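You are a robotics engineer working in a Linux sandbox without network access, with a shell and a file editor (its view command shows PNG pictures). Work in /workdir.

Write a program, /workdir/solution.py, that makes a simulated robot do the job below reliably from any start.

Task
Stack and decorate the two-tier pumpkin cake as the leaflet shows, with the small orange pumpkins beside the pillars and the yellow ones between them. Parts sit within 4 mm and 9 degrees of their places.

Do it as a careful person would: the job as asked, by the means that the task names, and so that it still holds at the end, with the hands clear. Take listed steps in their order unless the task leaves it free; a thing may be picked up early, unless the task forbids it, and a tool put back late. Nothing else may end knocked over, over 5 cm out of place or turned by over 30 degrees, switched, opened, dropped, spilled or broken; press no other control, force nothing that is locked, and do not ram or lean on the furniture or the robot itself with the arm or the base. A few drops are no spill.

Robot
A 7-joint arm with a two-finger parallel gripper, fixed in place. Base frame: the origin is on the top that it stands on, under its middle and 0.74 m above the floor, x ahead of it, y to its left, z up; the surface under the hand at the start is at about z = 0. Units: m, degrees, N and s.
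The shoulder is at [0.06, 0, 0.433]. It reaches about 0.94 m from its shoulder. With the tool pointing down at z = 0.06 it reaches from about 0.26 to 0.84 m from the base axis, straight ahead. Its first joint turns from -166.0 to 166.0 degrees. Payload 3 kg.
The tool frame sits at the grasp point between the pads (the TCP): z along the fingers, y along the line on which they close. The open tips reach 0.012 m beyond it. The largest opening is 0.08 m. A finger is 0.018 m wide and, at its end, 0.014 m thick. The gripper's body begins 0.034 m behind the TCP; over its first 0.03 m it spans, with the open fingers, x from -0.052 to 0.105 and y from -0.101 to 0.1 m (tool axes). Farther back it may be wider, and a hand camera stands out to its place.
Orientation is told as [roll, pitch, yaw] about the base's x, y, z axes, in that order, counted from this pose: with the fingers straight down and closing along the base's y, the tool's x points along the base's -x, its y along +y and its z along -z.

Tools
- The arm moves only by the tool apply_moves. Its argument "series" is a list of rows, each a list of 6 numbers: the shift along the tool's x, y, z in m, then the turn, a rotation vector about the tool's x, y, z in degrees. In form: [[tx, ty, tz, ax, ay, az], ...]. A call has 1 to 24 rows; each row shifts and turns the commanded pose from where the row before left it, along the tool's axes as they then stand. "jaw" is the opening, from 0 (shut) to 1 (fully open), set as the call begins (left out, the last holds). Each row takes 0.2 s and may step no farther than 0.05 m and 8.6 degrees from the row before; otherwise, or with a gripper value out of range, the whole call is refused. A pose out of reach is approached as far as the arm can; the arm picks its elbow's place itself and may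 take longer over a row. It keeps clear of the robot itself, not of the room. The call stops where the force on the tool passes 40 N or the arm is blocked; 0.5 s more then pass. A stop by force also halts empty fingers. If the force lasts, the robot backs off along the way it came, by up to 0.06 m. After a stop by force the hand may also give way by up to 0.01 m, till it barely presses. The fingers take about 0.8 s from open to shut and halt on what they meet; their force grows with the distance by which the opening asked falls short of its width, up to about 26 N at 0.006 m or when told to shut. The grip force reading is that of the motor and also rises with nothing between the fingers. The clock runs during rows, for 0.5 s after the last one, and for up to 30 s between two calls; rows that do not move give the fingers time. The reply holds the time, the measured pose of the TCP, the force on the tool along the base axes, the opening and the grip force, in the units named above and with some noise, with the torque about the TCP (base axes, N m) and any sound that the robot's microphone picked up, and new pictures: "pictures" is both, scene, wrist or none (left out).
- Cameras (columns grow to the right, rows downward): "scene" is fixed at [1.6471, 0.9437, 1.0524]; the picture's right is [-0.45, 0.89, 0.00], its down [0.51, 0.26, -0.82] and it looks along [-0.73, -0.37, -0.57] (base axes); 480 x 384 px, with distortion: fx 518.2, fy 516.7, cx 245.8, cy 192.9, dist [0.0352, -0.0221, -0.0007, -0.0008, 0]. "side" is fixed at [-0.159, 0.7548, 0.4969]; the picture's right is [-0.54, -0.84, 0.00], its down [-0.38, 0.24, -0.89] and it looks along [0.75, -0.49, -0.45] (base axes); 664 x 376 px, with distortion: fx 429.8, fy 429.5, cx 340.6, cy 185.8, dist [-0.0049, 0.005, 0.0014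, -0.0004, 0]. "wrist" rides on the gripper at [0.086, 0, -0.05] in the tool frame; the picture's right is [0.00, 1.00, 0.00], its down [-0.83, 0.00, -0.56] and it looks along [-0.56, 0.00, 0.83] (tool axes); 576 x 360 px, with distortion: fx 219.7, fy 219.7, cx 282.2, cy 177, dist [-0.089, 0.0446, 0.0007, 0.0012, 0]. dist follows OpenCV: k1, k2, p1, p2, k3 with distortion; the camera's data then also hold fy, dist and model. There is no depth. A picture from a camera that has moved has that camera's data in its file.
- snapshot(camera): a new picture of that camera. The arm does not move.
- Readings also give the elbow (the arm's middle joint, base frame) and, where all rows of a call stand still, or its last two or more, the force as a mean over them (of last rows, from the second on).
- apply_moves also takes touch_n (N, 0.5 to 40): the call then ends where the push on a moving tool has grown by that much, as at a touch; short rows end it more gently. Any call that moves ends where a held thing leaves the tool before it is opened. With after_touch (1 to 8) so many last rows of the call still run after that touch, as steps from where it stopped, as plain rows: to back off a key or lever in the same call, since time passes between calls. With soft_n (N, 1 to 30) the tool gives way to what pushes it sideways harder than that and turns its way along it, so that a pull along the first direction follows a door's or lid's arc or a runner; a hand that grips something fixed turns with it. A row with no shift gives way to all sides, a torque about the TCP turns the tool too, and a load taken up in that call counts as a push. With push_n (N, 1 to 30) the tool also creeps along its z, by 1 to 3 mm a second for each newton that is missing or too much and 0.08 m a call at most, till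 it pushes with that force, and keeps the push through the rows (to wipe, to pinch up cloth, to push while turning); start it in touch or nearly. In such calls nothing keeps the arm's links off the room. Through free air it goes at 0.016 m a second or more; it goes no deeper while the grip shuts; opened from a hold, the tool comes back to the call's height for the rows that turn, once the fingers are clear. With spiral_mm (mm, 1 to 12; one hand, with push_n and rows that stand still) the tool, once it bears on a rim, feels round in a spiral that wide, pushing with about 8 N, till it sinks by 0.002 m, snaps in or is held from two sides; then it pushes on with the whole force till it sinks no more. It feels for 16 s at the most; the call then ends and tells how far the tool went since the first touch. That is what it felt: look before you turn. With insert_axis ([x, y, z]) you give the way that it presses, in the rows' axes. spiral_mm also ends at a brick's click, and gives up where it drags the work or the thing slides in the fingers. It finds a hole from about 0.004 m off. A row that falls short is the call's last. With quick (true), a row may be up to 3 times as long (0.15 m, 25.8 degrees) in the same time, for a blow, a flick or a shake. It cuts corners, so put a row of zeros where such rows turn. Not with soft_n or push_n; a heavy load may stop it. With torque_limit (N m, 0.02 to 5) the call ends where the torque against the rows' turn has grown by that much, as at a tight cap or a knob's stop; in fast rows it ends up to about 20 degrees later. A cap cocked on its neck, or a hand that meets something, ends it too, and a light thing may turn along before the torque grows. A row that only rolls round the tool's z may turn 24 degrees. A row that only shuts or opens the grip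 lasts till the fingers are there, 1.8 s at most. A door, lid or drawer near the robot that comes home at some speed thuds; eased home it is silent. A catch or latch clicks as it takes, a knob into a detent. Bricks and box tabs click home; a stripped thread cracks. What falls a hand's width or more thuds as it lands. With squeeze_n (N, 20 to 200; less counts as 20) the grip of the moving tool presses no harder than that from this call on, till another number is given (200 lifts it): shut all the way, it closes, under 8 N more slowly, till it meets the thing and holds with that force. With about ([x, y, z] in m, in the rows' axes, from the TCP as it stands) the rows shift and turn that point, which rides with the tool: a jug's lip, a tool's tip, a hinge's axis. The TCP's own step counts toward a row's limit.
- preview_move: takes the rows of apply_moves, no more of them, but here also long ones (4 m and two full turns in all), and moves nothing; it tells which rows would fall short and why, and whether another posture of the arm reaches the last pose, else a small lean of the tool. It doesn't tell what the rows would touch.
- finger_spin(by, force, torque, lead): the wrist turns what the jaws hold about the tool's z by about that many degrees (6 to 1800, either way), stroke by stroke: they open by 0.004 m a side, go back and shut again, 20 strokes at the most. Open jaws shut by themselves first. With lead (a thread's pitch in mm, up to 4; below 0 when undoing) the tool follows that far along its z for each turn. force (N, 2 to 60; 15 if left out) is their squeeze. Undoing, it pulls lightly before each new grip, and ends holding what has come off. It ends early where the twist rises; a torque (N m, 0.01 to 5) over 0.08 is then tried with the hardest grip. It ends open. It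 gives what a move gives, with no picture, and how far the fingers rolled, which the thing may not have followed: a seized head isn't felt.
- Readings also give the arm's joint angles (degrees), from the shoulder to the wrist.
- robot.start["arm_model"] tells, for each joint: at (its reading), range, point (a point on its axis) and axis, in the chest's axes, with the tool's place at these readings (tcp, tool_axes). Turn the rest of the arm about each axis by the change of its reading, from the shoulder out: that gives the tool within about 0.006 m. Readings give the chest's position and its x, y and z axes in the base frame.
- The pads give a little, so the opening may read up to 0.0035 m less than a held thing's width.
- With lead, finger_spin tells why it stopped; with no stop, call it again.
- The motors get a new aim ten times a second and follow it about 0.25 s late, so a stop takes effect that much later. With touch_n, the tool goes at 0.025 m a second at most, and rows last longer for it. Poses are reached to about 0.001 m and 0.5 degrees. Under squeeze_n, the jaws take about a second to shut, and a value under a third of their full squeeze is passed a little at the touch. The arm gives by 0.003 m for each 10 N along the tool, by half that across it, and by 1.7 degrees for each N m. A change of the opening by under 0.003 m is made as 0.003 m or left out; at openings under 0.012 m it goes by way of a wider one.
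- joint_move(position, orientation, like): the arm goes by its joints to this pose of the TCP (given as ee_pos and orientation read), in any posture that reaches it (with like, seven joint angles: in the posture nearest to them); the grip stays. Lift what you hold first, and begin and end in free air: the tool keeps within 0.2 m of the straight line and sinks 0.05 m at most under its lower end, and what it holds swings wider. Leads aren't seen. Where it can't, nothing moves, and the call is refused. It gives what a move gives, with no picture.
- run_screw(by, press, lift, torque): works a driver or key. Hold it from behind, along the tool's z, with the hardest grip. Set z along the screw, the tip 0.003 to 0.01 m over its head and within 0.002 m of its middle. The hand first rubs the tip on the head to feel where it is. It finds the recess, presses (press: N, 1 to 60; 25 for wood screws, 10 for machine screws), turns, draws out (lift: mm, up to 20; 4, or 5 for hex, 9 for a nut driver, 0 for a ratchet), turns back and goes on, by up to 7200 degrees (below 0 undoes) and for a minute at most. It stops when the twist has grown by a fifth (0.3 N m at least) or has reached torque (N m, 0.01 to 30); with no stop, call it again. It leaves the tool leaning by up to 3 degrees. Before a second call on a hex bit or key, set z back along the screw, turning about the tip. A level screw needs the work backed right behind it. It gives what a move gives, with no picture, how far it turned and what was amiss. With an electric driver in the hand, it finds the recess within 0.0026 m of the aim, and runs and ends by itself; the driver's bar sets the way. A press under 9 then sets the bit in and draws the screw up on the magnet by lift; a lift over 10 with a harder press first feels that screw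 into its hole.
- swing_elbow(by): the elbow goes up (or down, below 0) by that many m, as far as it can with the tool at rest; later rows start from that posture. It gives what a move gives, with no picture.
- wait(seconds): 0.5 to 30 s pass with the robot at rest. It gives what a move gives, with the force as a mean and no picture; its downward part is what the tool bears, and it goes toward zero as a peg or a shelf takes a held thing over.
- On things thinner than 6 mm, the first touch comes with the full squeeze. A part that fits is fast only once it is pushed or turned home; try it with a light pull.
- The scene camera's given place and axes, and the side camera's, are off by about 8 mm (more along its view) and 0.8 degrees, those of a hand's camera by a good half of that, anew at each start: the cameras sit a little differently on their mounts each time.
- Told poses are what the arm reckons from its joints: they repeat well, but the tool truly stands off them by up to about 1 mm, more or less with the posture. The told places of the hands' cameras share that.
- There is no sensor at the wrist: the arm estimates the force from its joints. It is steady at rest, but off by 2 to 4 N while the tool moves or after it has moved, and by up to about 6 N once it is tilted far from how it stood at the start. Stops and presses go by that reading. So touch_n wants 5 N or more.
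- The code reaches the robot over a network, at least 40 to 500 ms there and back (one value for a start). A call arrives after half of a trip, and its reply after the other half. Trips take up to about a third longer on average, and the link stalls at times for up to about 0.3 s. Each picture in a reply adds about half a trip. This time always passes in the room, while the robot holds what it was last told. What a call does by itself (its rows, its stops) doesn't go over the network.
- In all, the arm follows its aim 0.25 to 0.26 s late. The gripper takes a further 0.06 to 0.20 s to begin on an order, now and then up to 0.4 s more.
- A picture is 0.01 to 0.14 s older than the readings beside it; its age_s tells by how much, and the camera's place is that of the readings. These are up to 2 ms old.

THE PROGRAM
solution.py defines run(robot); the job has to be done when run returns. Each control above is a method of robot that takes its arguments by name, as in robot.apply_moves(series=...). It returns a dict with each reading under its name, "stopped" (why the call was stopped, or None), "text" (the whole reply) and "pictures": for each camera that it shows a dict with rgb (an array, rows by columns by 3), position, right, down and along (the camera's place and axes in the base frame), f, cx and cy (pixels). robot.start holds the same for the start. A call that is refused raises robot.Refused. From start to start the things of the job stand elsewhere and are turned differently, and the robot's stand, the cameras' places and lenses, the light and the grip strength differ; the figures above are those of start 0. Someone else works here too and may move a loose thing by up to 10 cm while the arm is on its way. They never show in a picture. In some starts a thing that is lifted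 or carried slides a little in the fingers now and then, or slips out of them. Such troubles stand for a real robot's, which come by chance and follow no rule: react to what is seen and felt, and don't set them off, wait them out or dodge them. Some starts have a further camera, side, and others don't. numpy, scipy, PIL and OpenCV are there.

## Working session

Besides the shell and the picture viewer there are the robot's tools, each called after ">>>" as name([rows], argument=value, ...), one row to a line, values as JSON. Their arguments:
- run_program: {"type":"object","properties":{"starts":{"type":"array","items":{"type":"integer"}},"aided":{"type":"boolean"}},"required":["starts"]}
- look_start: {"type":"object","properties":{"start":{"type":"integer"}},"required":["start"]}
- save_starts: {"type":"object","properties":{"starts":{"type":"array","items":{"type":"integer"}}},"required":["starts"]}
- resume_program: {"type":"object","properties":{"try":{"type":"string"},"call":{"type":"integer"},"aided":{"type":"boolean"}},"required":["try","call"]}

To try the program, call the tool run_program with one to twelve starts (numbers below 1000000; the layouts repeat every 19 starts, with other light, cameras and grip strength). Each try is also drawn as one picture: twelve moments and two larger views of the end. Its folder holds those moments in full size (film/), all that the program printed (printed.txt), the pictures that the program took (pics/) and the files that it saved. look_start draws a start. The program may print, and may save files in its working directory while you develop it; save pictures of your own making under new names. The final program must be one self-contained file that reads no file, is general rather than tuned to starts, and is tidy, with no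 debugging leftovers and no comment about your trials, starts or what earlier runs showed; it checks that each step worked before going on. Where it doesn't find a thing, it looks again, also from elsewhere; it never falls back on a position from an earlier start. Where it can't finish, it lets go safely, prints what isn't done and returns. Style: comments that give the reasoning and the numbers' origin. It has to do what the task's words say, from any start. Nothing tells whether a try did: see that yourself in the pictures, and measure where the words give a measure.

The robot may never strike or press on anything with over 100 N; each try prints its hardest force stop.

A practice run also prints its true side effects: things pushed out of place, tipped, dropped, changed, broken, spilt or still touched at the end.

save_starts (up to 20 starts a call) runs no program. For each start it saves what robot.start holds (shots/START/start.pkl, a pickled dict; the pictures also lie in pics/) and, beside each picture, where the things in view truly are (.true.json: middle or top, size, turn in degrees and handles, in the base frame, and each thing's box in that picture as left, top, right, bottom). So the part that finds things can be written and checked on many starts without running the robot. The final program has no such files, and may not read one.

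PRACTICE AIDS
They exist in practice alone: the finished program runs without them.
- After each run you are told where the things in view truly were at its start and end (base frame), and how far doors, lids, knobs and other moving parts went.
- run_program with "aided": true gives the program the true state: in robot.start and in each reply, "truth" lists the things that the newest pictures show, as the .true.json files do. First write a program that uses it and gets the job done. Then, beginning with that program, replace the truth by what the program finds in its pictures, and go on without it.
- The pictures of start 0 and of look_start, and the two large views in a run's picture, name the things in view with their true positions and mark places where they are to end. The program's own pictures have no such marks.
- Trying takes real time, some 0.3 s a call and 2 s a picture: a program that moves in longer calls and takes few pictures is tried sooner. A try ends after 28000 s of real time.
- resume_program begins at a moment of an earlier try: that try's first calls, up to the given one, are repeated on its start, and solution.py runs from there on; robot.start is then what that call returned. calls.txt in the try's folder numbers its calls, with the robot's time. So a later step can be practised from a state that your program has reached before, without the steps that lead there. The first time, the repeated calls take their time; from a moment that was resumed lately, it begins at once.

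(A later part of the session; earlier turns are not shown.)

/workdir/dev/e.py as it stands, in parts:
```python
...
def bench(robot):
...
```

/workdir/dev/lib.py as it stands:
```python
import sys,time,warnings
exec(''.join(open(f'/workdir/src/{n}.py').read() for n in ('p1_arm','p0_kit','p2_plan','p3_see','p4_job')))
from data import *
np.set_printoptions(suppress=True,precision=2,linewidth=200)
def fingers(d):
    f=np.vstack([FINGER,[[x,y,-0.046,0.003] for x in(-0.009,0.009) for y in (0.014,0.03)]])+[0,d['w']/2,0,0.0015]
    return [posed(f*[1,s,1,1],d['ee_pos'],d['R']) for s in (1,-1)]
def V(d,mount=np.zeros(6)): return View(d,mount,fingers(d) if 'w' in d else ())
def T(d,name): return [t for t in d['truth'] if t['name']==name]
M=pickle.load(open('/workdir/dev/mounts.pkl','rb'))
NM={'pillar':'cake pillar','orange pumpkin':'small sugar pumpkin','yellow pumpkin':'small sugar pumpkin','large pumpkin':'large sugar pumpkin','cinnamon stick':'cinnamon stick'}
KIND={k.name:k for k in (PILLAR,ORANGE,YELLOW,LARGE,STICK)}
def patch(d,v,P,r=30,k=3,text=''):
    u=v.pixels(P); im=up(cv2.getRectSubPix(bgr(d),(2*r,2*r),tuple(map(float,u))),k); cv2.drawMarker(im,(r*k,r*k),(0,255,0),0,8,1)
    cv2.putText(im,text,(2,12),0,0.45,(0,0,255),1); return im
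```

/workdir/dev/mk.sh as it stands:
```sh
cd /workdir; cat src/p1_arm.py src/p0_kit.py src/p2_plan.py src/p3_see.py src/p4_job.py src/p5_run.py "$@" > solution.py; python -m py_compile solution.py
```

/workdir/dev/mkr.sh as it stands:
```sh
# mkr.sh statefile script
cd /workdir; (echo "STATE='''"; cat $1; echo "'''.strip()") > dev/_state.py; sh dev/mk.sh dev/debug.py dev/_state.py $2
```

```bash
cd /workdir; cat dev/e3.py; echo ------; cat dev/debug.py; echo -----; cat dev/e.py | tail -40; cat dev/w.py dev/t2.py
```

```text
def tier_rep(job,base,az):
    arm=job.arm; e=heading(az)
    def rep(tag):
        pic=arm.picture(); t=[t for t in arm.reply['truth'] if t['name']=='small cake tier'][0]
        a=np.radians(t['tilt']); e=unit(at_height(-arm.R[:,2],0)); ax=np.cos(a)*UP-np.sin(a)*e; c=t['centre']-0.021*ax
        f=fit_tier(View(pic,job.mount,[posed(b,arm.p,arm.R) for b in finger_balls(arm.width)]),c,ax,squashed=max(0,1-arm.width/0.054))
        if f: c,ax=f[:2]
        print(tag,'' if f else 'nofit','out %.1f tilt %.1f roll %.1f yaw %d p %.1f'%((c-base[0])@e*1e3,np.degrees(np.arcsin(-ax@e)),np.degrees(np.arcsin(ax@np.cross(UP,e))),t['yaw'],np.degrees(np.arcsin(-arm.R[2,2]))),'rel',arm.R.T@(c-arm.p)*1e3,'%.1f/%.1f'%(arm.width*1e3,arm.squeeze),'sq %.2f'%f[2] if f else '',flush=True)
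        return (arm.R.T@(c-arm.p))[2]
    return rep
def trials(robot,close,cases,lift=True):
    job=restore(robot,STATE); arm=job.arm; table=job.table
    base=[table.board.middle]; rep=tier_rep(job,base,0)
    job.check_hold=lambda: None
    best=job.planner.best; cache={}
    def cbest(ways,ob,least=0.001):
        if least!=0.0005: return best(ways,ob,least)
        if not cache: cache[0]=best(ways,ob,least)
        return cache[0]
    job.planner.best=cbest
    def st(): return '%.1f/%.1f%s'%(arm.width*1e3,arm.squeeze,'S' if arm.reply['stopped'] else '')
    job.st=st
    for case in cases:
        if isinstance(case,tuple): SCOOP[-1]=(0.047,case[1]/1e3,case[2])
        try: journey,poses=job.scoop_tier()
        except Trouble: return
        base[0]=table.board.middle
        o=[case,'over %.1f'%((table.tier-table.board.middle)@heading(journey.azimuth)*1e3)]
        close(job,case,o); print(*o,end=' '); depth=rep('')
        if lift and depth<0.046:
            o=[]; job.held=WELL_HELD._replace(offset=journey.offset)
            for pose in poses[len(SCOOP)+1:-1]: arm.move(*pose,step=0.004,turn=1.5); o.append(st())
            for i in range(2): arm.stay(5); o.append(st())
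            rep('    '+' '.join(o))
            job.go(*poses[len(SCOOP)+1],step=0.005); job.go(*poses[len(SCOOP)],step=0.003,turn=1.5)
        job.held=None; arm.jaws(0.08,squeeze_n=200)
        for pose in poses[len(SCOOP)-1::-1]: job.go(*pose,step=0.005 if pose is not poses[0] else 0.02,turn=2)
def bench(robot):
    job=restore(robot,STATE); arm=job.arm; table=job.table
    base=[table.cake.middle]; rep=tier_rep(job,base,0); job.check_hold=lambda: None
    def st(): return '%.1f/%.1f%s'%(arm.width*1e3,arm.squeeze,'S'+arm.reply['stopped'][15] if arm.reply['stopped'] else '')
    pillar=min(table.cake.yaw+np.array([0,120,240]),key=lambda a:abs(wrap(a-150)))
    P=stack_poses(WELL_HELD._replace(middle=np.array([0,-0.028,0.040]),axis=turned('x',3)@[0,1,0]),table.cake,pillar)
    def enter():
        arm.jaws(0.08); job.travel(job.plan([Way(0,[P[-1]],[hand_balls(0.08)])],table.obstacles(),'x'))
        job.go(*P[-2]); job.follow(lambda: arm.align(*P[-3]))
        for i in range(len(P)-4,len(LOWER)-2,-1): job.go(*P[i],step=0.003,turn=1.5)
    def call(rows,**k):
        t=arm.reply['clock']; arm.reply=job.robot.apply_moves(series=rows,**k); return '%.1f:'%(arm.reply['clock']-t)+st()
    return job,arm,P,rep,st,enter,call
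------


# ---- development wrapper (not part of the final program)
import pickle, sys, time, traceback, warnings
np.set_printoptions(suppress=True, precision=1, linewidth=200)
_log = open('log.txt', 'w'); _all = open('all.txt', 'w'); _S = dict(n=0, calls=0, job=None, truth={})
def L(*a):
    j = _S['job']; print('%5.0f c%d' % (j.arm.reply['clock'], _S['calls']), *a, file=_log, flush=True)
class _Counted:
    def __init__(s, r): s._r = r; s.start = r.start; s.Refused = r.Refused
    def __getattr__(s, n):
        f = getattr(s._r, n)
        def g(**k):
            r = f(**k); _S['calls'] += 1
            if n != 'snapshot': print(_S['calls'], n[:5], len(k.get('series', [])), 'jaw %.4f' % (k['jaw'] * .08) if 'jaw' in k else '', r['clock'], r['ee_pos'], r['orientation'], r['contact_force'], r['grip_width'], r['grip_force'], (r.get('stopped') or '')[:40], file=_all, flush=True)
            if r.get('stopped'): L('   STOP', n, r['stopped'][:70], r.get('contact_force'))
            for key in ('sound', 'sounds'):
                if r.get(key): L('   SOUND', r[key])
            return r
        return g
_pic = Arm.picture
def _picture(self):
    pic = _pic(self); f = sys._getframe(1); names = []
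    while f: names.append(f.f_code.co_name); f = f.f_back
    tag = [n for n in names if n not in ('view', 'look_at', 'w', '<genexpr>', '<lambda>')][0].replace('_', '')
    j = _S['job']; d = dict(pic); del d['rgb']
    d.update(ee_pos=self.p, R=self.R, truth=self.reply.get('truth'), w=self.width, tag=tag, mount=j.mount, png=cv2.imencode('.png', pic['rgb'])[1],
             held=j.held and ((j.held.kind.name, j.held.tip, j.held.axis) if isinstance(j.held, Grip) else tuple(j.held)))
    pickle.dump(d, open(f"s{_S['n']:03d}_{tag}.pkl", 'wb')); _S['n'] += 1; _S['now'] = d['truth'] or []
    for t in _S['now']:
        if t['name'] in ('large cake tier', 'cake leaflet', 'tier board', 'decoration board', 'small cake tier'):
            o = _S['truth'].get(t['name']); _S['truth'][t['name']] = t
            if o and t['name'] != 'small cake tier' and (np.abs(np.array(o['centre']) - t['centre']).max() > 0.0015 or abs(wrap(o['yaw'] - t['yaw'])) > 1.5):
                L('   CHANGE', t['name'], o['centre'], o['yaw'], '->', t['centre'], t['yaw'])
    return pic
Arm.picture = _picture
_NM = {'pillar': 'cake pillar', 'orange pumpkin': 'small sugar pumpkin', 'yellow pumpkin': 'small sugar pumpkin', 'large pumpkin': 'large sugar pumpkin', 'cinnamon stick': 'cinnamon stick'}
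def _near(kind, p):
    c = [t for t in _S.get('now', []) if t['name'] == _NM[kind.name]]
    return min(c, key=lambda t: np.linalg.norm(np.array(t['centre']) - p)) if c else None
def _inhand(j):
    g = j.held; k = g.kind; m = j.arm.p + j.arm.R @ (g.tip + g.axis * (k.top - k.foot) / 2); t = _near(k, m)
    return t and (j.arm.R.T @ (t['centre'] - m) * 1e3, t['tilt'])
def _tier(j):
    t = _S['truth'].get('small cake tier'); return t and (t['centre'], t['yaw'], t['tilt'])
def _placed(j, r, place):
    h = j.table.cake.hole(place) if place.ring else at_height(j.table.cake.middle, 0.2); t = _near(place.kind, h)
    return t and ((t['centre'] - h)[:2] * 1e3, t['foot_top_z'], t['tilt'])
_after = dict(
    glance=lambda j, r: (j.table.cake, j.table.leaflet), overview=lambda j, r: (j.table.cake.middle * 1e3, j.table.leaflet.middle * 1e3, [len(p) for p in j.table.patches]),
    calibrate=lambda j, r: (j.mount * 1e3, j.table.cake.middle * 1e3, round(j.table.cake.yaw, 1)), locate_cake=lambda j, r: (j.table.cake.middle * 1e3, round(j.table.cake.yaw, 1)),
    look_at_boards=lambda j, r: ([k.name for k in j.missing()], len(j.table.waiting), j.table.tier is not None, 'pics', _S['n']),
    pick=lambda j, r, k: (k.name, j.arm.width, np.round(j.arm.q)), come_over=lambda j, r, p: (_inhand(j), np.round(j.arm.q)), enters=lambda j, r, *a: r or None or 'MISS',
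    set_in=_placed, measure_tier=lambda j, r: ((j.table.tier - j.table.board.middle) * 1e3, round(j.table.board.yaw, 1), _tier(j)),
    sight_held_tier=lambda j, r: (j.held.middle * 1e3, j.held.axis * 57.3, round(j.held.offset), j.arm.width, j.arm.squeeze, _tier(j), np.round(j.arm.q)),
    stack_tier=lambda j, r: _tier(j), put_back=lambda j, r: '', back_off=lambda j, r: '')
def _wrap(name, after):
    f = getattr(Job, name)
    def w(self, *a, **k):
        try: r = f(self, *a, **k)
        except Trouble as e:
            if not getattr(e, 'told', 0): e.told = 1; L('TROUBLE in', name, e, 'pic', _S['n'] - 1); print('TROUBLE', name, e)
            raise
        try: s = after(self, r, *a)
        except Exception as e: s = repr(e)
        if s is not True: L(name, *(s if isinstance(s, tuple) else [s]))
        return r
    setattr(Job, name, w)
for _n, _a in _after.items():
    if hasattr(Job, _n): _wrap(_n, _a)
def run(robot):
    _S['job'] = job = Job(_Counted(robot)); t0 = time.process_time()
    job.run(); L('END cpu %.0f' % (time.process_time() - t0))
for _n in ('PILLAR', 'ORANGE', 'YELLOW', 'LARGE', 'STICK'): _S[globals()[_n].name] = _n
Kind.__repr__ = lambda k: _S[k.name]
def _save(name):
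    f = getattr(Job, name)
    def w(self, *a):
        with np.printoptions(precision=7, threshold=99999, suppress=True):
            open(f"state{_S['calls']:03d}_{name}.txt", 'w').write(repr(dict(table=vars(self.table), mount=self.mount, calibrated=self.calibrated, held=self.held, origin=self.origin)))
        return f(self, *a)
    setattr(Job, name, w)
for _n in ('add_part', 'stack_tier', 'take_tier', 'set_in', 'survey', 'sight_held_tier'): _save(_n)
def restore(robot, text):
    _S['job'] = job = Job(_Counted(robot)); s = eval(text, dict(globals(), array=np.array))
    vars(job.table).update(s.pop('table')); vars(job).update(s); return job
def tr(robot, name='small cake tier'):
    for c in ('wrist', 'scene'):
        o = [t for t in robot.snapshot(camera=c)['truth'] if t['name'] == name]
        if o: return o[0]
-----
    def cbest(ways,ob,least=0.001):
        if least!=0.0005: return best(ways,ob,least)
        if not cache: cache[0]=best(ways,ob,least)
        return cache[0]
    job.planner.best=cbest
    def st(): return '%.1f/%.1f%s'%(arm.width*1e3,arm.squeeze,'S' if arm.reply['stopped'] else '')
    job.st=st
    for case in cases:
        if isinstance(case,tuple): SCOOP[-1]=(0.047,case[1]/1e3,case[2])
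        try: journey,poses=job.scoop_tier()
        except Trouble: return
        base[0]=table.board.middle
        o=[case,'over %.1f'%((table.tier-table.board.middle)@heading(journey.azimuth)*1e3)]
        close(job,case,o); print(*o,end=' '); depth=rep('')
        if lift and depth<0.046:
            o=[]; job.held=WELL_HELD._replace(offset=journey.offset)
            for pose in poses[len(SCOOP)+1:-1]: arm.move(*pose,step=0.004,turn=1.5); o.append(st())
            for i in range(2): arm.stay(5); o.append(st())
            rep('    '+' '.join(o))
            job.go(*poses[len(SCOOP)+1],step=0.005); job.go(*poses[len(SCOOP)],step=0.003,turn=1.5)
        job.held=None; arm.jaws(0.08,squeeze_n=200)
        for pose in poses[len(SCOOP)-1::-1]: job.go(*pose,step=0.005 if pose is not poses[0] else 0.02,turn=2)
def bench(robot):
    job=restore(robot,STATE); arm=job.arm; table=job.table
    base=[table.cake.middle]; rep=tier_rep(job,base,0); job.check_hold=lambda: None
    def st(): return '%.1f/%.1f%s'%(arm.width*1e3,arm.squeeze,'S'+arm.reply['stopped'][15] if arm.reply['stopped'] else '')
    pillar=min(table.cake.yaw+np.array([0,120,240]),key=lambda a:abs(wrap(a-150)))
    P=stack_poses(WELL_HELD._replace(middle=np.array([0,-0.028,0.040]),axis=turned('x',3)@[0,1,0]),table.cake,pillar)
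    def enter():
        arm.jaws(0.08); job.travel(job.plan([Way(0,[P[-1]],[hand_balls(0.08)])],table.obstacles(),'x'))
        job.go(*P[-2]); job.follow(lambda: arm.align(*P[-3]))
        for i in range(len(P)-4,len(LOWER)-2,-1): job.go(*P[i],step=0.003,turn=1.5)
    def call(rows,**k):
        t=arm.reply['clock']; arm.reply=job.robot.apply_moves(series=rows,**k); return '%.1f:'%(arm.reply['clock']-t)+st()
    return job,arm,P,rep,st,enter,call
def run(robot):
    job,arm,P,rep,st,enter,call=bench(robot); Z=[0.0]*6
    print('plain',call([Z]),call([Z]))
    for row in ([0,0.002,0,0,0,0],[0,0.004,0,0,0,0],[0,0.006,0,0,0,0],[0,0.011,0,0,0,0],[0,0,0,1,0,0],[0,0,0,3,0,0],Z):
        print(row,call([row],jaw=0.1),call([Z]),call([[-x for x in row]],jaw=1.0),call([Z]))
import sys; sys.path.insert(0,'/workdir/dev')
from lib import *
from lay import things
class Rb: pass
def world(s,done=True):
    t=things(s); rb=Rb(); rb.start=start(s); arm=Arm(rb); pl=Planner(arm); w=Table()
    C=t.get('large cake tier',[dict(centre=[0.474,-0.184,0],yaw=135)])[0]; cy=C['yaw']-180
    w.cake=Disc(at_height(C['centre'],0),wrap(cy+30)); T=t['small cake tier'][0]; w.tier=at_height(T['centre'],0); w.board=Pose(w.tier,wrap(T['yaw']-90))
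    for n,k in (('cake pillar',PILLAR),('small sugar pumpkin',ORANGE)): w.holders+=[(k,at_height(u['centre'],0)) for u in t[n]]
    for n,k in (('large sugar pumpkin',LARGE),('cinnamon stick',STICK)): w.waiting+=[(k,at_height(u['centre'],0)) for u in t[n]]
    w.filled=set(PLACES)
    L=t.get('cake leaflet',[dict(centre=w.cake.middle+0.28*heading(cy-90),yaw=cy+180)])[0]; yaw=L['yaw']+90
    w.leaflet=Pose(at_height(L['centre'],0)-0.078*heading(yaw),yaw)
    return w,pl
def state(f,s):
    rb=Rb(); rb.start=start(s); pl=Planner(Arm(rb)); d=eval(open(f).read(),dict(globals(),array=np.array)); w=Table(); vars(w).update(d['table']); return w,pl
def why(ob,balls):
    best=(9,)
    for i in range(len(ob.drums)):
        o=Obstacles(floor=-9); o.drums=ob.drums[i:i+1]; o.boxes=[]; g=o.gap(balls)
        if g<best[0]: best=(g,'r%.0f'%(ob.drums[i][2]*1e3),o)
    for i in range(len(ob.boxes)):
        o=Obstacles(floor=-9); o.boxes=ob.boxes[i:i+1]; g=o.gap(balls)
        if g<best[0]: best=(g,'box',o)
    g=(balls[:,2]-balls[:,3]).min()-ob.floor
    return '%3.0f%-4s'%(best[0]*1e3,best[1])+'f%3.0f'%(g*1e3)
import sys,time; sys.path.insert(0,'/workdir/dev')
from w import *
for s in map(int,sys.argv[1:]):
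    w,pl=world(s); ob=w.obstacles(skip=w.board.middle,floor=-0.01); t=time.time()
    way=pl.best(tier_ways(w.board,w.cake),ob,0.0005)
    if not way: print(s,'none'); continue
    j=way.note; g=[ob.gap(posed(b,*p)) for p,b in zip(way.poses,way.balls)]; i=int(np.argmin(g))
    print(s,'%.0fs cost %.2f az %.0f rel %.0f off %.0f pillar %.0f h %.2f'%(time.time()-t,way.cost,j.azimuth%360,(j.azimuth-w.board.yaw)%360,j.offset,(j.pillar-w.cake.yaw)%360,j.height),i,len(g),why(ob,posed(way.balls[i],*way.poses[i])),np.round(way.q),flush=True)
```

```bash
cd /workdir; ls runs | tail -30; for r in runs/12[0-4]*; do echo == $r; cat $r/printed.txt | cut -c1-260 | head -14; done
```

```text
097_start0
098_start0
099_start11
100_start0
101_start11
102_start11
103_start11
104_start11
105_start0
105_start11
106_start0
107_start2
108_start2
109_start2
110_start0
111_start0
112_start0
113_start5
114_start5
115_start5
116_start5
117_start2
118_start11
119_start11
120_start11
121_start11
122_start2
123_start2
124_start11
125_start11
== runs/120_start11
48.5 over 8.5 1.7 48.4/1.3S 48.6/1.0 48.6/1.5 48.6/1.5 48.2/0.1 48.2/0.1 48.2/0.0 48.2/0.0 48.2/0.0
     out -69.5 z 35.9 tilt 20.6/23 roll -9.4 yaw -175 pitch 14.1 rel [ -2.7 -68.2 120.2] 48.2/0.0 sq 0.06
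TROUBLE measure_tier the small tier is not on its pedestal
Traceback (most recent call last):
  File "solution.py", line 1870, in run
    journey,poses=job.scoop_tier(); base[0]=table.board.middle
                  ~~~~~~~~~~~~~~^^
  File "solution.py", line 1412, in scoop_tier
    self.measure_tier()
    ~~~~~~~~~~~~~~~~~^^
== runs/121_start11
48.5 over 8.3 1.8 48.2/0.7S 48.4/1.6 48.4/1.5 48.6/1.6
     out -5.9 tilt 22.4 roll 0.3 yaw -171 p 17.9 rel [  0.9 -30.2  46.1] 48.6/1.6 sq 0.13
48.5 over 7.3 1.9 48.4/2.2S 48.4/1.8 48.4/1.9 48.4/1.7
     out 1.8 tilt 20.9 roll 0.2 yaw -170 p 17.9 rel [  0.3 -29.   38.9] 48.4/1.8 sq 0.13
    48.8/4.2 48.0/0.1S 48.0/0.0 48.0/0.0  out -80.7 tilt 22.7 roll 6.8 yaw -160 p 13.8 rel [-27.4 -77.1 133.5] 48.0/0.2 sq 0.07
TROUBLE measure_tier the small tier is not on its pedestal
== runs/122_start2
8 [ 3.1 -1.6  0.5]   out -0.2 tilt -0.2 roll -0.0 yaw 180 p 26.9 rel [ -2.  -10.   46.6] 79.6/0.1 sq 0.00
7 [ 3.4 -2.   4.8]   out -3.2 tilt -0.0 roll -0.2 yaw -180 p 33.0 rel [ -1.9 -11.4  33.7] 79.6/0.0 sq 0.00
6 [0.1 0.  1.7]   out -2.4 tilt 1.3 roll -0.1 yaw -180 p 30.6 rel [ -1.4 -17.1  34.4] 79.6/1.0 sq 0.00
5 [ 3.5  0.2 -0.9]   out -2.5 tilt 5.6 roll -0.3 yaw -180 p 27.8 rel [ -1.3 -22.3  36.8] 79.6/0.5 sq 0.00
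4 [0.4 2.  0. ]   out -2.2 tilt 9.8 roll -0.3 yaw -179 p 23.6 rel [ -1.2 -28.7  39.2] 79.6/0.3 sq 0.00
3 [ 1.8  0.1 -0.2]   out -3.0 tilt 14.2 roll -0.0 yaw -179 p 19.5 rel [ -1.  -35.4  40.5] 79.6/0.4 sq 0.00
45.5 1.9 47.3/5.0 0.9:47.3/4.9 0.8:47.3/5.2 0.9:47.3/5.1 0.8:47.3/5.0   out -5.5 tilt 23.9 roll 0.3 yaw -177 p 19.7 rel [ -0.8 -29.7  41.2] 47.3/5.1 sq 0.16
45.5 2.1 46.2/5.7 0.9:46.2/6.1 0.8:46.2/5.9 0.8:46.2/6.1 0.9:46.2/6.1   out -6.1 tilt 24.1 roll 0.2 yaw -177 p 19.8 rel [ -0.9 -29.7  42. ] 46.2/5.3 sq 0.17
48.5 1.7 49.0/3.5 0.8:49.0/3.3 0.9:49.0/3.8 0.8:49.0/3.8 0.8:49.0/4.0   out -6.4 tilt 23.3 roll 0.2 yaw -177 p 19.7 rel [ -1.1 -29.   42.3] 49.0/3.5 sq 0.12
48.5 1.7 49.0/3.3 0.8:49.0/3.5 0.9:49.0/3.5 0.8:49.0/3.5 0.9:49.0/3.7   out -6.5 tilt 23.1 roll 0.2 yaw -177 p 19.9 rel [ -0.7 -28.8  42.5] 49.0/3.1 sq 0.12
45.5 2.2 46.2/4.5S 0.8:46.6/5.0 0.9:46.6/4.7 0.8:46.6/5.2 0.9:46.6/5.0   out -6.2 tilt 25.0 roll 0.1 yaw -177 p 19.8 rel [ -0.3 -30.1  42.4] 46.6/5.2 sq 0.17
44 1.7 45.6/5.9 0.8:45.6/6.1 0.9:45.6/5.9 0.8:45.6/5.9 0.9:45.6/6.0   out -6.5 tilt 23.3 roll 0.2 yaw -177 p 20.1 rel [ -0.8 -29.   42.9] 45.6/5.9 sq 0.18
44 1.7 45.6/6.2 0.8:45.6/6.0 0.9:45.6/6.0 0.8:45.6/6.0 0.9:45.6/6.2   out -6.7 tilt 23.2 roll 0.1 yaw -177 p 20.0 rel [ -0.8 -28.9  42.9] 45.6/6.3 sq 0.18
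47 1.6 47.9/2.9 0.9:47.9/4.2 0.8:47.9/3.9 0.9:47.9/4.4 0.8:47.9/3.9   out -6.9 tilt 23.6 roll 0.0 yaw -177 p 20.2 rel [ -0.8 -28.7  43.4] 47.9/4.0 sq 0.14
== runs/123_start2
(44, 63.5, 20, 200) over 6.7 1.7 45.6/6.0 45.6/5.7 45.6/5.4   out -0.3 tilt 20.6 roll 0.4 yaw 172 p 20.0 rel [ -0.7 -26.7  40.7] 45.6/6.0 sq 0.17
(44, 63.5, 20, 20) over 6.9 3.6 45.2/5.4 45.2/5.5 45.2/5.1   out -2.5 tilt 21.8 roll 0.1 yaw 171 p 19.8 rel [  0.2 -27.7  42.7] 45.2/5.4 sq 0.18
(44, 63.5, 20, 200) over 6.9 1.8 45.6/5.9 45.6/5.0 45.6/5.4   out -0.6 tilt 21.0 roll 0.1 yaw 172 p 20.3 rel [  0.1 -26.8  39.8] 45.6/5.4 sq 0.17
(44, 63.5, 20, 20) over 6.3 3.1 44.9/6.0 44.9/6.8 44.9/6.7   out -1.4 tilt 20.8 roll 0.3 yaw 171 p 20.1 rel [ -0.7 -27.   41.3] 44.9/6.4 sq 0.18
(44, 63.5, 20, 200) over 6.9 1.6 45.6/5.6 45.6/5.1 45.6/5.9   out -0.2 tilt 20.9 roll 0.3 yaw 170 p 20.2 rel [  0.5 -27.   40.5] 45.6/5.6 sq 0.17
(44, 63.5, 20, 20) over 7.8 3.0 45.2/5.6 45.2/6.2 45.2/5.7   out -1.1 tilt 21.2 roll 0.2 yaw 170 p 20.2 rel [  0.2 -27.2  41.6] 45.2/5.9 sq 0.18
(44, 62, 22, 200) over 7.1 1.7 45.2/4.6 45.2/4.8 45.2/5.0   out -0.5 tilt 20.7 roll -0.0 yaw 170 p 21.7 rel [  0.4 -25.7  39.6] 45.2/4.2 sq 0.18
(44, 62, 22, 200) over 7.9 1.7 45.6/4.6 45.2/4.6 45.2/5.0   out -0.1 tilt 20.6 roll -0.0 yaw 169 p 21.8 rel [ -0.1 -25.6  39.3] 45.2/4.9 sq 0.18
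(44, 62, 22, 200) over 7.7 1.8 45.6/5.5 45.6/5.2 45.6/5.3   out -0.8 tilt 20.1 roll 0.0 yaw 169 p 21.9 rel [  1.  -25.4  39.7] 45.2/4.8 sq 0.18
== runs/124_start11
(43.5, 62.5, 21, 200) over 9.0 1.8 43.2/7.1S 43.2/7.1 43.2/6.9   out 2.9 tilt 21.4 roll -0.0 yaw -171 p 21.2 rel [ -0.3 -27.2  37.8] 43.2/7.3 sq 0.21
    43.6/8.0 43.6/8.2 43.6/8.1 43.6/8.0  out -1.6 tilt 14.5 roll 0.2 yaw -170 p 14.2 rel [ -0.1 -27.2  37.7] 43.6/8.1 sq 0.21
(43.5, 62.5, 21, 200) over 7.8 1.7 43.8/0.8S 43.6/2.6S 43.6/2.8   out 0.1 tilt 21.4 roll 0.6 yaw -171 p 20.9 rel [  0.1 -27.7  40.4] 43.6/2.2 sq 0.21
    44.0/4.0 44.0/4.4 44.2/4.2 44.2/4.4  out 0.3 tilt 28.2 roll -0.1 yaw -173 p 14.0 rel [ -0.3 -35.6  38.5] 44.2/4.5 sq 0.24
```

```bash
cd /workdir; for r in runs/11[0-9]*; do echo == $r; grep -v "^ *File\|Traceback\|\^\^" $r/printed.txt | cut -c1-200 | head -9; done; grep -h "left the" -r runs/124_start11/ | head -3 | cut -c1-400; ls runs/124_start11
```

```text
== runs/110_start0
    way=job.plan(rim_ways(table),ob,'tier'); az,off=way.note; print('az',az,off,way.cost,way.q); e=heading(az)
    raise Trouble(f'there is no free way to {what}')
<run_path>.Trouble: there is no free way to tier
== runs/111_start0
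    way=job.plan(rim_ways(table),ob,'tier',least=-0.006); az,off=way.note; print('az',az,off,way.cost,way.q); e=heading(az)
    raise Trouble(f'there is no free way to {what}')
<run_path>.Trouble: there is no free way to tier
== runs/112_start0
az 135 -18.227645575239805 0.7055076167117166 [  31.2   46.6    0.    94.1  -77.7   57.5 -136.8]
start  al 0.0 z 52.8 tilt -0.2 mid [-0.6  7.9 66.2] ax [ -0.2 -30.6] [ 0.2 -3.6 -1.1] 0.0799 0.0 -177.0 0
under  al -0.1 z 52.7 tilt -0.0 mid [ 0.2 -4.  55.3] ax [ -0.1 -27.1] [ 1.1 -4.1 -2.3] 0.0799 0.0 -177.0 0
tipped  al -9.0 z 60.0 tilt 20.0 mid [  0.1 -39.6  72. ] ax [0.9 0.1] [ 1.2 -5.2 -2.1] 0.0799 0.4 -175.0 20
w  al -48.2 z 43.3 tilt 27.1 mid [  1.8 -27.3 114.7] ax [3.7 7.4] [ 1.6 -6.2  0.1] 0.05 0.1 -172.0 27
w  al -48.0 z 43.1 tilt 27.3 mid [  2.2 -17.6 114.6] ax [3.6 7.6] [ 0.8 -6.6 -0.5] 0.0299 0.0 -172.0 27
w  al -48.7 z 43.4 tilt 27.1 mid [  1.8  -5.3 114.8] ax [3.8 4.1] [ 0.6 -4.6 -1.3] 0.0119 0.1 -172.0 27
shut  al -48.3 z 43.1 tilt 27.2 mid [  2.7  -0.9 114.9] ax [3.6 3.2] [ 0.8 -3.6 -0.8] 0.0 20.2 -172.0 27
lift  al -48.7 z 43.4 tilt 27.0 mid [  2.3 -27.5 118. ] ax [3.8 8.9] [ 1.  -5.2 -1.4] 0.0 20.2 -172.0 27
== runs/113_start5
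az 213.11923768079697 [ 13.   37.7  -0.  109.8 146.1  33.2 -70.3]
start  z 52.5 tilt -0.3/0 pitch 27.6 rim [ 0.7 10.  -1. ] [ 0.6 10.4 -2.9] roll -0.1 [ 1.1 -1.3 -0.1] 0.0798 0.2 -179.0
under  z 52.7 tilt -0.3/0 pitch 26.5 rim [ 0.9  2.1 13.9] [ 0.6  2.3 12.1] roll 0.3 [ 1.2 -1.3  0.1] 0.0798 0.1 -179.0
tipped  z 58.0 tilt 16.0/16 pitch 15.2 rim [0.1 0.6 4.5] [-1.   0.6  3.8] roll -1.5 [ 1.7  0.3 -0.6] 0.0798 0.2 -180.0
w  z 52.5 tilt -0.4/0 pitch 15.2 rim [ -0.3 -22.8  -5.3] [ -1.1 -23.1  -6.2] roll 0.0 [ 1.3 -0.8  0.7] 0.0478 0.1 -178.0
w  z 52.6 tilt -0.2/0 pitch 23.0 rim [ -0.5 -19.6  -8.9] [ -1.2 -19.8  -9.9] roll 0.4 [1.9 0.4 0.4] 0.0268 0.0 -178.0
w  z 51.6 tilt 0.3/0 pitch 28.0 rim [ -1.1 -17.8 -11.4] [ -1.6 -17.3 -11.4] roll -0.5 [ 2.5  0.1 -0.5] 0.0117 0.0 -178.0
shut  z 51.8 tilt 0.0/0 pitch 29.8 rim [ -0.9 -20.6 -11.4] [ -1.3 -20.3 -11.7] roll -0.1 [ 1.2 -0.6  1. ] 0.0 16.6 -178.0
lift  z 51.8 tilt -0.0/0 pitch 23.5 rim [ -1.  -32.3 -10.9] [ -1.4 -32.  -11. ] roll -0.4 [ 1.4 -0.4 -0.5] 0.0 16.7 -178.0
== runs/114_start5
az 213.14448984880954 [ 13.   37.7  -0.  109.8 146.1  33.2 -70.3]
start  z 52.4 tilt -0.1/0 pitch 27.5 rim [-0.2 10.1 -0.9] [-0.3 10.4 -2.5] roll -0.0 [ 1.2 -0.5  1.6] 0.0798 0.1 -179.0
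under  z 52.5 tilt -0.1/0 pitch 26.5 rim [ 0.5  1.8 13.8] [ 0.3  2.2 12.1] roll -0.1 [ 0.6 -1.3 -1.5] 0.0798 0.0 -179.0
t0  z 52.4 tilt 0.1/0 pitch 24.9 rim [-0.  -0.2 12.9] [-0.1  0.2 11.2] roll 0.3 [ 2.3 -1.4 -0.7] 0.0798 0.7 -179.0
t2  z 53.2 tilt 1.6/2 pitch 21.6 rim [ 0.8  0.1 12. ] [ 0.3  0.5 10.3] roll -0.3 [ 0.9 -0.8 -0.8] 0.0798 0.0 -178.0
t4  z 54.2 tilt 3.3/4 pitch 18.2 rim [0.5 0.3 9.7] [-0.1  0.5  8.6] roll -0.0 [ 2.4 -1.5 -0.9] 0.0798 0.5 -178.0
t6  z 54.9 tilt 5.9/6 pitch 14.9 rim [0.2 0.7 7.6] [-0.   0.2  6.3] roll -0.3 [ 0.2  0.1 -0.3] 0.0798 0.1 -179.0
t8  z 55.1 tilt 8.2/8 pitch 11.4 rim [0.2 0.3 6. ] [-0.1  0.6  5.3] roll -0.8 [ 2.7 -0.6  0.1] 0.0798 0.0 -179.0
wait  z 55.2 tilt 8.1/8 pitch 11.4 rim [0.4 0.3 6.1] [-0.1  0.4  5.4] roll -0.7 [ 2.7 -0.4  0.1] 0.0798 0.0 -179.0
== runs/115_start5
az 213.13519524994518 [ 13.   37.7  -0.  109.8 146.1  33.2 -70.3]
start  s -0.3 z 52.4 tilt -0.2/0 pitch 27.4 rim [-0.1 10.1 -0.3] roll 0.0 [ 1.1 -0.1  1.2] 0.0798 0.0 -179.0
under  s -0.3 z 52.3 tilt -0.1/0 pitch 27.1 rim [-0.6  0.4 16. ] roll -0.1 [ 0.9 -0.6  0.6] 0.0798 0.1 -179.0
fast const  s 1.3 z 57.1 tilt 9.5/10 pitch 27.0 rim [ 0.1 -0.3 13.8] roll 1.4 [ 1.9 -0.7 -1.5] 0.0798 0.7 -179.0
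down  s 2.2 z 52.5 tilt -0.2/0 pitch 27.9 rim [-0.5  4.2 14.5] roll 0.2 [ 0.9 -0.1  0.5] 0.0798 0.1 -178.0
under  s 2.1 z 52.3 tilt -0.2/0 pitch 26.9 rim [ 0.3  0.2 15.9] roll 0.1 [ 0.6 -0.3  0.7] 0.0798 0.0 -178.0
fast rot  s 4.4 z 56.7 tilt 10.1/10 pitch 12.0 rim [ 0.3  0.3 12.9] roll -0.5 [ 1.5 -0.5 -1.4] 0.0798 0.3 -179.0
down  s 5.5 z 52.5 tilt -0.2/0 pitch 27.7 rim [-0.   4.4 14.5] roll 0.1 [ 1.  -0.8  1.3] 0.0798 0.0 -179.0
under  s 5.4 z 52.3 tilt -0.1/0 pitch 27.2 rim [-0.6 -0.1 15.6] roll -0.0 [ 1.2  0.2 -0.5] 0.0798 0.1 -179.0
== runs/116_start5
az 213.13287970944356 [ 13.   37.7  -0.  109.8 146.1  33.2 -70.3]
start  s -0.5 z 52.4 tilt -0.1/0 pitch 27.3 rim [-0.2  9.8 -0.4] roll -0.1 [0.9 0.9 0.6] 0.0798 0.1 -179.0
under  s -0.4 z 52.1 tilt -0.1/0 pitch 28.9 rim [-0.5  1.6 18.6] roll 0.1 [ 1.3 -0.1  0.6] 0.0798 0.1 -179.0
tipped  s 3.1 z 59.4 tilt 15.2/15 pitch 17.9 rim [-0.5  0.4 15.2] roll -1.3 [ 1.4 -1.2 -1.1] 0.0798 0.1 -179.0
drawn  s 3.2 z 59.5 tilt 15.7/16 pitch 17.9 rim [-0.5  0.4 14.9] roll -1.4 [ 1.6 -0.8 -0.5] 0.0798 0.2 -179.0
w  s 6.7 z 58.4 tilt 15.8/16 pitch 17.9 rim [-0.8  0.5 10.9] roll -1.5 [ 0.8 -1.4  0.3] 0.0473 0.2 -180.0
w  s 7.6 z 58.4 tilt 15.8/16 pitch 18.7 rim [-0.9  0.5 10.1] roll -1.3 [ 1.4 -0.4  0.2] 0.0403 0.1 -180.0
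w  s 9.3 z 57.9 tilt 15.5/15 pitch 21.7 rim [-0.9  0.3  7.7] roll -1.2 [0.7 0.  0.3] 0.0333 0.0 -180.0
w  s 13.7 z 56.4 tilt 14.6/15 pitch 24.4 rim [-1.2  0.8  3.1] roll -1.4 [ 1.8 -0.9  0.2] 0.0265 0.1 -180.0
== runs/117_start2
before  s -0.5 z 127.7 tilt 0.1/0 pitch 5.9 rim [-0.1  5.6 -9. ] /-8.9 Fz 3.4 15.6 0.1
b14 nofit s -1.0 z 127.0 tilt 1.0/1 pitch 5.6 rim [-0.5 -0.5 15.3] /15.3 Fz 4.3 3.1 17.8
 up nofit s -2.1 z 137.2 tilt 7.0/7 pitch 6.2 rim [ 0.1 -0.5 15.8] /15.8 Fz -1.5 2.0 18.6
 up2 nofit s -2.1 z 149.2 tilt 7.0/7 pitch 6.2 rim [-0.  -0.6 15.4] /15.4 Fz 0.6 2.0 18.9
b12 nofit s 0.4 z 127.0 tilt 0.0/0 pitch 5.6 rim [-0.3 -1.  12.2] /12.2 Fz 3.9 3.1 19.8
 up nofit s -1.5 z 134.2 tilt 8.0/8 pitch 6.1 rim [-0.4 -1.4 13. ] /13.0 Fz 0.7 2.0 18.0
 up2 nofit s -1.5 z 147.2 tilt 8.0/8 pitch 6.1 rim [-0.4 -1.1 12.6] /12.6 Fz -0.3 2.0 17.8
b10 nofit s 0.0 z 127.0 tilt 1.0/1 pitch 5.7 rim [-0.5 -1.1 10. ] /10.0 Fz 2.5 2.7 18.7
 up nofit s -1.9 z 134.3 tilt 9.0/9 pitch 6.1 rim [-0.8 -0.8 10.7] /10.7 Fz 0.2 2.0 17.9
== runs/118_start11
    journey,poses=job.scoop_tier()
    self.overhang_tier(azimuth)
    way = self.plan(push_ways(table.tier, goal), table.obstacles(skip=table.board.middle), 'the small tier')
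    raise Trouble(f'there is no free way to {what}')
<run_path>.Trouble: there is no free way to the small tier
== runs/119_start11
g  out 10.0 z 52.0 tilt -0.1/0 roll -0.2 yaw -169 pitch 33.9 rel [ 0.1 -1.3 50.1] 79.8/0.0 sq 0.00
g  out 10.0 z 52.3 tilt -0.2/0 roll -0.3 yaw -169 pitch 30.9 rel [-0.5 -9.1 40.9] 79.8/0.0 sq 0.00
g  out 10.0 z 52.2 tilt -0.2/0 roll -0.3 yaw -169 pitch 28.9 rel [ -0.9 -14.7  34.5] 79.8/0.1 sq 0.00
g  out 9.1 z 52.5 tilt -0.1/0 roll -0.4 yaw -169 pitch 27.8 rel [ -0.6 -19.6  31.1] 79.8/0.0 sq 0.00
g  out 7.1 z 55.7 tilt 5.4/5 roll -0.1 yaw -169 pitch 20.9 rel [ -0.6 -28.2  35. ] 80.0/0.7 sq 0.00
g  out 5.8 z 57.7 tilt 9.8/10 roll 0.3 yaw -169 pitch 18.1 rel [ -0.9 -33.7  36.7] 80.0/0.6 sq 0.00
closed  out 2.6 z 61.1 tilt 21.1/21 roll 0.4 yaw -171 pitch 18.0 rel [ -0.7 -29.2  38.2] 49.6/2.6 sq 0.11
g  out 1.7 z 67.9 tilt 19.8/20 roll 0.2 yaw -171 pitch 15.2 rel [ -0.7 -30.   38.2] 49.8/3.2 sq 0.12
g  out 1.0 z 92.4 tilt 19.6/19 roll 0.1 yaw -171 pitch 14.5 rel [ -0.6 -30.1  38.4] 49.8/3.1 sq 0.12
  525 c26    STOP apply_moves stopped in row 3: the held thing left the tool; the commanded pose is  [4.4, 2.1, 1.8]
  612 c70    STOP apply_moves stopped in row 2: the held thing left the tool; the commanded pose is  [6.2, 2.1, 1.6]
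  614 c71    STOP apply_moves stopped in row 1: the held thing left the tool; the commanded pose is  [6.3, 2.3, 1.1]
all.txt
calls.txt
film
film.png
log.txt
pics
printed.txt
s000_measuretier.pkl
s001_measuretier.pkl
s002_scooptier.pkl
s003_rep.pkl
s004_rep.pkl
s005_measuretier.pkl
s006_measuretier.pkl
s007_scooptier.pkl
s008_rep.pkl
s009_rep.pkl
s010_measuretier.pkl
s011_measuretier.pkl
s012_measuretier.pkl
s013_scooptier.pkl
solution.py
```

```bash
cd /workdir; for r in runs/09[7-9]* runs/10[0-9]*; do echo == $r; grep -v "^ *File\|Traceback\|\^\^" $r/printed.txt | cut -c1-210 | head -7; done
```

```text
== runs/097_start0
0 0.0475 1.7:47.9/1.1S 3.2:43.6/15.5 4.1:48.6/2.6 5.0:48.2/2.1   al 4.5 z 59.0 tilt 21.6 | heel 41.4 78.7 p 18.1 rel 49.9 [ 1.5 -4.7 -1.7] 0.0482 2.1 -173.0
0 0.0465 2.5:46.4/0.1S 3.4:46.4/0.0 4.3:46.4/0.2 5.2:46.4/0.1   al 65.0 z 36.8 tilt 21.9 | heel 40.9 79.5 p 18.3 rel 114.4 [ 0.9 -4.1 -0.9] 0.0464 0.0 -172.0
0 0.046 1.3:45.7/0.0 2.2:45.7/0.1 3.1:45.7/0.0 4.0:45.7/0.0   al 65.1 z 36.8 tilt 21.8 | heel 40.8 79.8 p 18.3 rel 114.4 [ 0.9 -4.3 -0.8] 0.0457 0.0 -172.0
0 0.0455 1.1:45.7/0.1 2.0:45.7/0.0 2.8:45.7/0.0 3.7:45.7/0.0   al 65.0 z 36.8 tilt 21.9 | heel 40.8 79.7 p 18.3 rel 114.3 [ 0.8 -4.1 -0.9] 0.0457 0.1 -172.0
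0 0.045 1.1:44.6/0.1 2.0:44.6/0.0 2.9:44.6/0.0 3.8:44.6/0.1   al 65.0 z 36.8 tilt 21.9 | heel 40.4 80.1 p 18.3 rel 114.1 [ 0.9 -4.3 -0.7] 0.0446 0.0 -172.0
0 0.0465 1.0:46.4/0.1 1.9:46.4/0.0 2.8:46.4/0.0 3.7:46.4/0.0   al 65.1 z 36.8 tilt 21.8 | heel 40.7 79.2 p 18.3 rel 114.1 [ 0.9 -4.3 -0.9] 0.0464 0.0 -172.0
1 0.047 1.1:46.4/0.1 2.0:46.4/0.0 2.9:46.4/0.1 3.8:46.4/0.1   al 64.9 z 36.8 tilt 21.8 | heel 40.7 79.4 p 18.3 rel 114.0 [ 0.8 -4.1 -1.4] 0.0464 0.1 -172.0
== runs/098_start0
0.0475 2.1:48.6/1.7S 2.9:42.1/11.9S 3.8:47.2/0.1 4.7:47.2/0.1 [ -0.3 -10.7 106.2] 24
== runs/099_start11
0.043 2.0:43.2/0.9S 3.5:43.2/0.0 5.1:43.2/0.0 [-15.8 139.3] 23 0.066
== runs/100_start0
0.043 2.3:43.9/3.4S 3.6:44.3/4.6 4.9:44.3/4.9 [-8.9 43.9] 23 0.066
0.043 1.6:42.8/0.4S 2.9:43.6/2.4 4.2:43.6/2.2 [-10.4  55.1] 24 0.066
0.043 1.4:42.8/0.0 2.7:42.8/0.0 4.0:42.8/0.0 [-14.4 139.4] 23 0.066
== runs/101_start11
0.051 1.5:49.4/3.2S 49.6/3.0 None [-7.8 40.3] 20
0.05 1.7:50.2/2.4 50.0/2.8 stopped in row 1: the held thing left the tool; the commanded pose is now the measured one [-7.  42.6] 20
0.049 1.4:42.0/12.8S 48.2/1.2 None [-7.6 51.1] 21
0.048 1.5:47.0/2.0S 46.8/2.2 None [-7.8 53.1] 21
0.047 1.7:44.4/0.1 47.6/0.1 None [ -7.5 119.9] 21
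== runs/102_start11
0.051 1.6:50.2/3.7S 50.0/2.2 None [-6.7 41.5] 20
0.05 1.8:50.0/2.5 50.0/2.2 stopped in row 1: the held thing left the tool; the commanded pose is now the measured one [-8.2 44.8] 21
0.049 2.6:49.2/1.7S 49.0/1.1 None [-6.7 49.5] 20
0.048 1.7:48.0/0.1 48.0/0.1 None [ -8.7 108.7] 23
== runs/103_start11
0.0008 72.0 71.2>72.0,72.0(1.5) 70.4>72.0,72.0(1.5) 69.6>69.0,69.0(1.6) 68.8>69.0,69.0(1.5)
0.0012 72.0 70.8>72.0,72.0(1.6) 69.6>69.0,69.0(1.5) 68.4>69.0,69.0(1.6) 67.2>69.0,69.0(1.5)
0.0016 72.0 70.4>72.0,72.0(1.5) 68.8>69.0,69.0(1.5) 67.2>69.0,69.0(1.5) 65.6>66.0,66.0(1.6)
0.002 72.0 70.0>69.0,69.0(1.6) 68.0>69.0,69.0(1.6) 66.0>66.0,66.0(1.5) 64.0>63.0,63.0(1.5)
0.0025 72.0 69.5>69.0,69.0(1.5) 67.0>66.0,66.0(1.6) 64.5>66.0,66.0(1.6) 62.0>62.0,62.0(1.6)
== runs/104_start11
before  al -4.6 z 57.9 tilt 9.6 | heel 47.3 64.5 p 17.8 rel 43.3 [ 4.1 -0.6 -0.8] 0.08 0.2 -166.0
ask 50.5: 50.8/3.5 48.5 48.8 48.5 48.0 47.5 47.8 47.5 47.9 | 50.4/2.2  stopped in row 1: th
ask 48.4: 48.2/3.2 44.9 44.6 44.9 44.9 44.7 45.0 44.7 44.8 | 48.2/3.6 stopped in row 1: th 
ask 45.4: 45.6/0.9 42.2 38.6 41.4 41.4 41.5 41.4 41.5 41.6 | 45.2/0.2 stopped in row 1: th 
ask 46.1: 45.2/0.0 41.6 41.5 41.5 41.5 41.5 41.6 41.6 41.6 | 45.2/0.0  
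closed  al 73.1 z 32.7 tilt 21.2 | heel 41.3 80.3 p 18.2 rel 123.9 [ 3.6 -0.6 -1.3] 0.0452 0.1 -172.0
ask 50.5: 50.2/0.1 46.9 46.7 46.8 46.5 47.0 46.7 46.8 46.7 | 50.2/0.0  
== runs/105_start0
shut 0.0432 26.0
A 46.2: 46.4/0.0 46.4/0.0 46.4/0.0
A 45.7: 45.4/0.1 45.4/0.0 45.4/0.1
A 45.2: 45.4/0.0 45.4/0.0 45.4/0.1
A 44.7: 44.3/0.1 44.3/0.1 44.3/0.2
A 44.2: 44.3/0.1 44.3/0.0 44.3/0.1
A 43.7: 44.3/2.7 44.3/2.2 44.3/3.0
== runs/105_start11
shut 0.0428 43.7
A 45.8: 45.6/0.0 45.6/0.1 45.6/0.0
A 45.3: 45.6/0.0 45.6/0.1 45.6/0.0
A 44.8: 44.8/0.1 44.8/0.1 44.8/0.1
A 44.3: 44.8/0.1 44.8/0.0 44.8/0.1
A 43.8: 43.8/0.4 43.8/0.6 43.8/0.0
A 43.3: 43.6/3.1 43.6/3.0 43.6/3.8
== runs/106_start0
shut 0.0432 26.0
still 43.2 44.3/3.0 1.7s 44.3/3.0 44.3/3.2 44.3/2.3
still 42.2 43.9/7.3 1.5s 43.9/7.7 43.9/7.8 43.9/7.7
still 41.2 43.6/10.2 1.5s 43.6/10.1 43.6/10.2 43.6/10.1
still 40.2 43.6/15.6 1.7s 43.6/15.4 43.6/14.9 43.6/15.2
still 39.2 43.6/15.2 2.0s 43.6/15.6 43.6/15.8 43.6/15.9
moving 41.2: 43.9/10.1 43.9/10.0 43.9/10.1
== runs/107_start2
0.0469 5.5 [0.5 0.3 0.2]
['stopped', 'text', 'taken'] taken
48.0 ask 52.0: 52.0/0.6 51.9 52.0 52.1 52.0 52.1 52.0 52.0 52.0 51.9 | 52.0/0.5  
48.0 ask 51.0: 51.3/0.3 51.1 51.0 51.0 51.1 51.0 51.0 51.0 51.0 51.1 | 51.3/0.2  
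48.0 ask 50.0: 50.3/1.4 50.1 50.1 50.1 50.1 50.2 50.2 50.1 50.3 50.3 | 50.3/0.6  
48.0 ask 49.0: 49.6/0.7 49.4 49.5 49.4 49.5 49.5 49.3 49.3 49.4 49.4 | 49.6/0.8  
48.0 ask 48.0: 47.9/0.7 47.8 47.8 47.8 47.6 47.7 47.8 47.8 47.7 47.8 | 47.9/1.1  
== runs/108_start2
None None 0.0462 5.9 0.5750017489145111
-110.0 ask 50.0: 50.3/0.0 49.7 49.7 49.7 49.7 49.7 49.7 49.7 49.7 49.8 49.8 49.7 49.7 | 50.3/0.0  
== runs/109_start2
None None 0.0462 5.8 0.8837656300886934
33.0 ask 48.0: 47.9/3.6 48.2 48.0 48.3 48.2 48.1 47.9 47.8 48.0 48.0 47.8 47.9 48.0 | 47.9/4.0  stopped in row 1: th
32.0 ask 47.0: 47.6/2.0 47.7 47.5 47.5 48.1 47.9 47.4 47.8 47.9 47.7 47.8 47.4 47.9 | 47.6/1.9 stopped in row 1: th 
33.0 ask 46.0: 39.4/11.7 44.2 46.8 47.1 46.9 47.1 47.2 46.8 46.7 46.9 47.0 46.9 47.1 | 46.6/2.1 stopped in row 1: th 
34.0 ask 45.0: 45.6/2.6 45.8 46.4 46.4 46.1 46.3 46.2 46.2 46.3 46.1 46.0 45.9 46.0 | 45.6/2.7  
33.0 ask 44.0: 44.2/4.0 45.2 45.1 45.2 45.1 45.2 45.2 45.2 45.1 45.4 45.2 45.0 45.4 | 44.2/3.7  stopped in row 1: th
33.0 ask 48.0: 46.6/2.0 47.0 47.0 46.9 47.1 47.0 47.2 47.1 46.9 46.9 47.2 47.0 47.1 | 46.6/2.6 stopped in row 1: th 
```

```bash
cd /workdir; cp dev/e3.py dev/e.py; cat >> dev/e.py <<'EOF'
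def run(robot):
    job,arm,P,rep,st,enter,call=bench(robot); Z=[0.0]*6; M=[0.0002,0,0,0,0,0]; N=[-0.0002,0,0,0,0,0]
    enter(); J=lambda mm: mm/80
    def after(): return ' '.join('%.1f/%.1f'%(r['grip_width']*1e3,r['grip_force']) for r in [job.robot.wait(seconds=0.5) for _ in range(3)])
    def opened(w=80): call([Z],jaw=J(w),squeeze_n=200)
    print('1row',call([Z],jaw=J(46)),after()); print(arm.reply['text'][:600]); opened()
    print('move',call([M],jaw=J(46)),after()); opened(); call([N])
    print('quick',call([M],jaw=J(46),quick=True),after()); opened(); call([N])
    print('sq20',call([Z],jaw=J(46),squeeze_n=20),after()); opened()
    print('two',call([Z],jaw=J(56)),call([Z],jaw=J(46)),after()); opened()
    print('1row',call([Z],jaw=J(46)),after()); opened()
    print('1row44',call([Z],jaw=J(44)),after()); rep(''); opened()
EOF
sh dev/mkr.sh runs/092_start11/state292_add_part.txt dev/e.py
```

```text
(no output)
```

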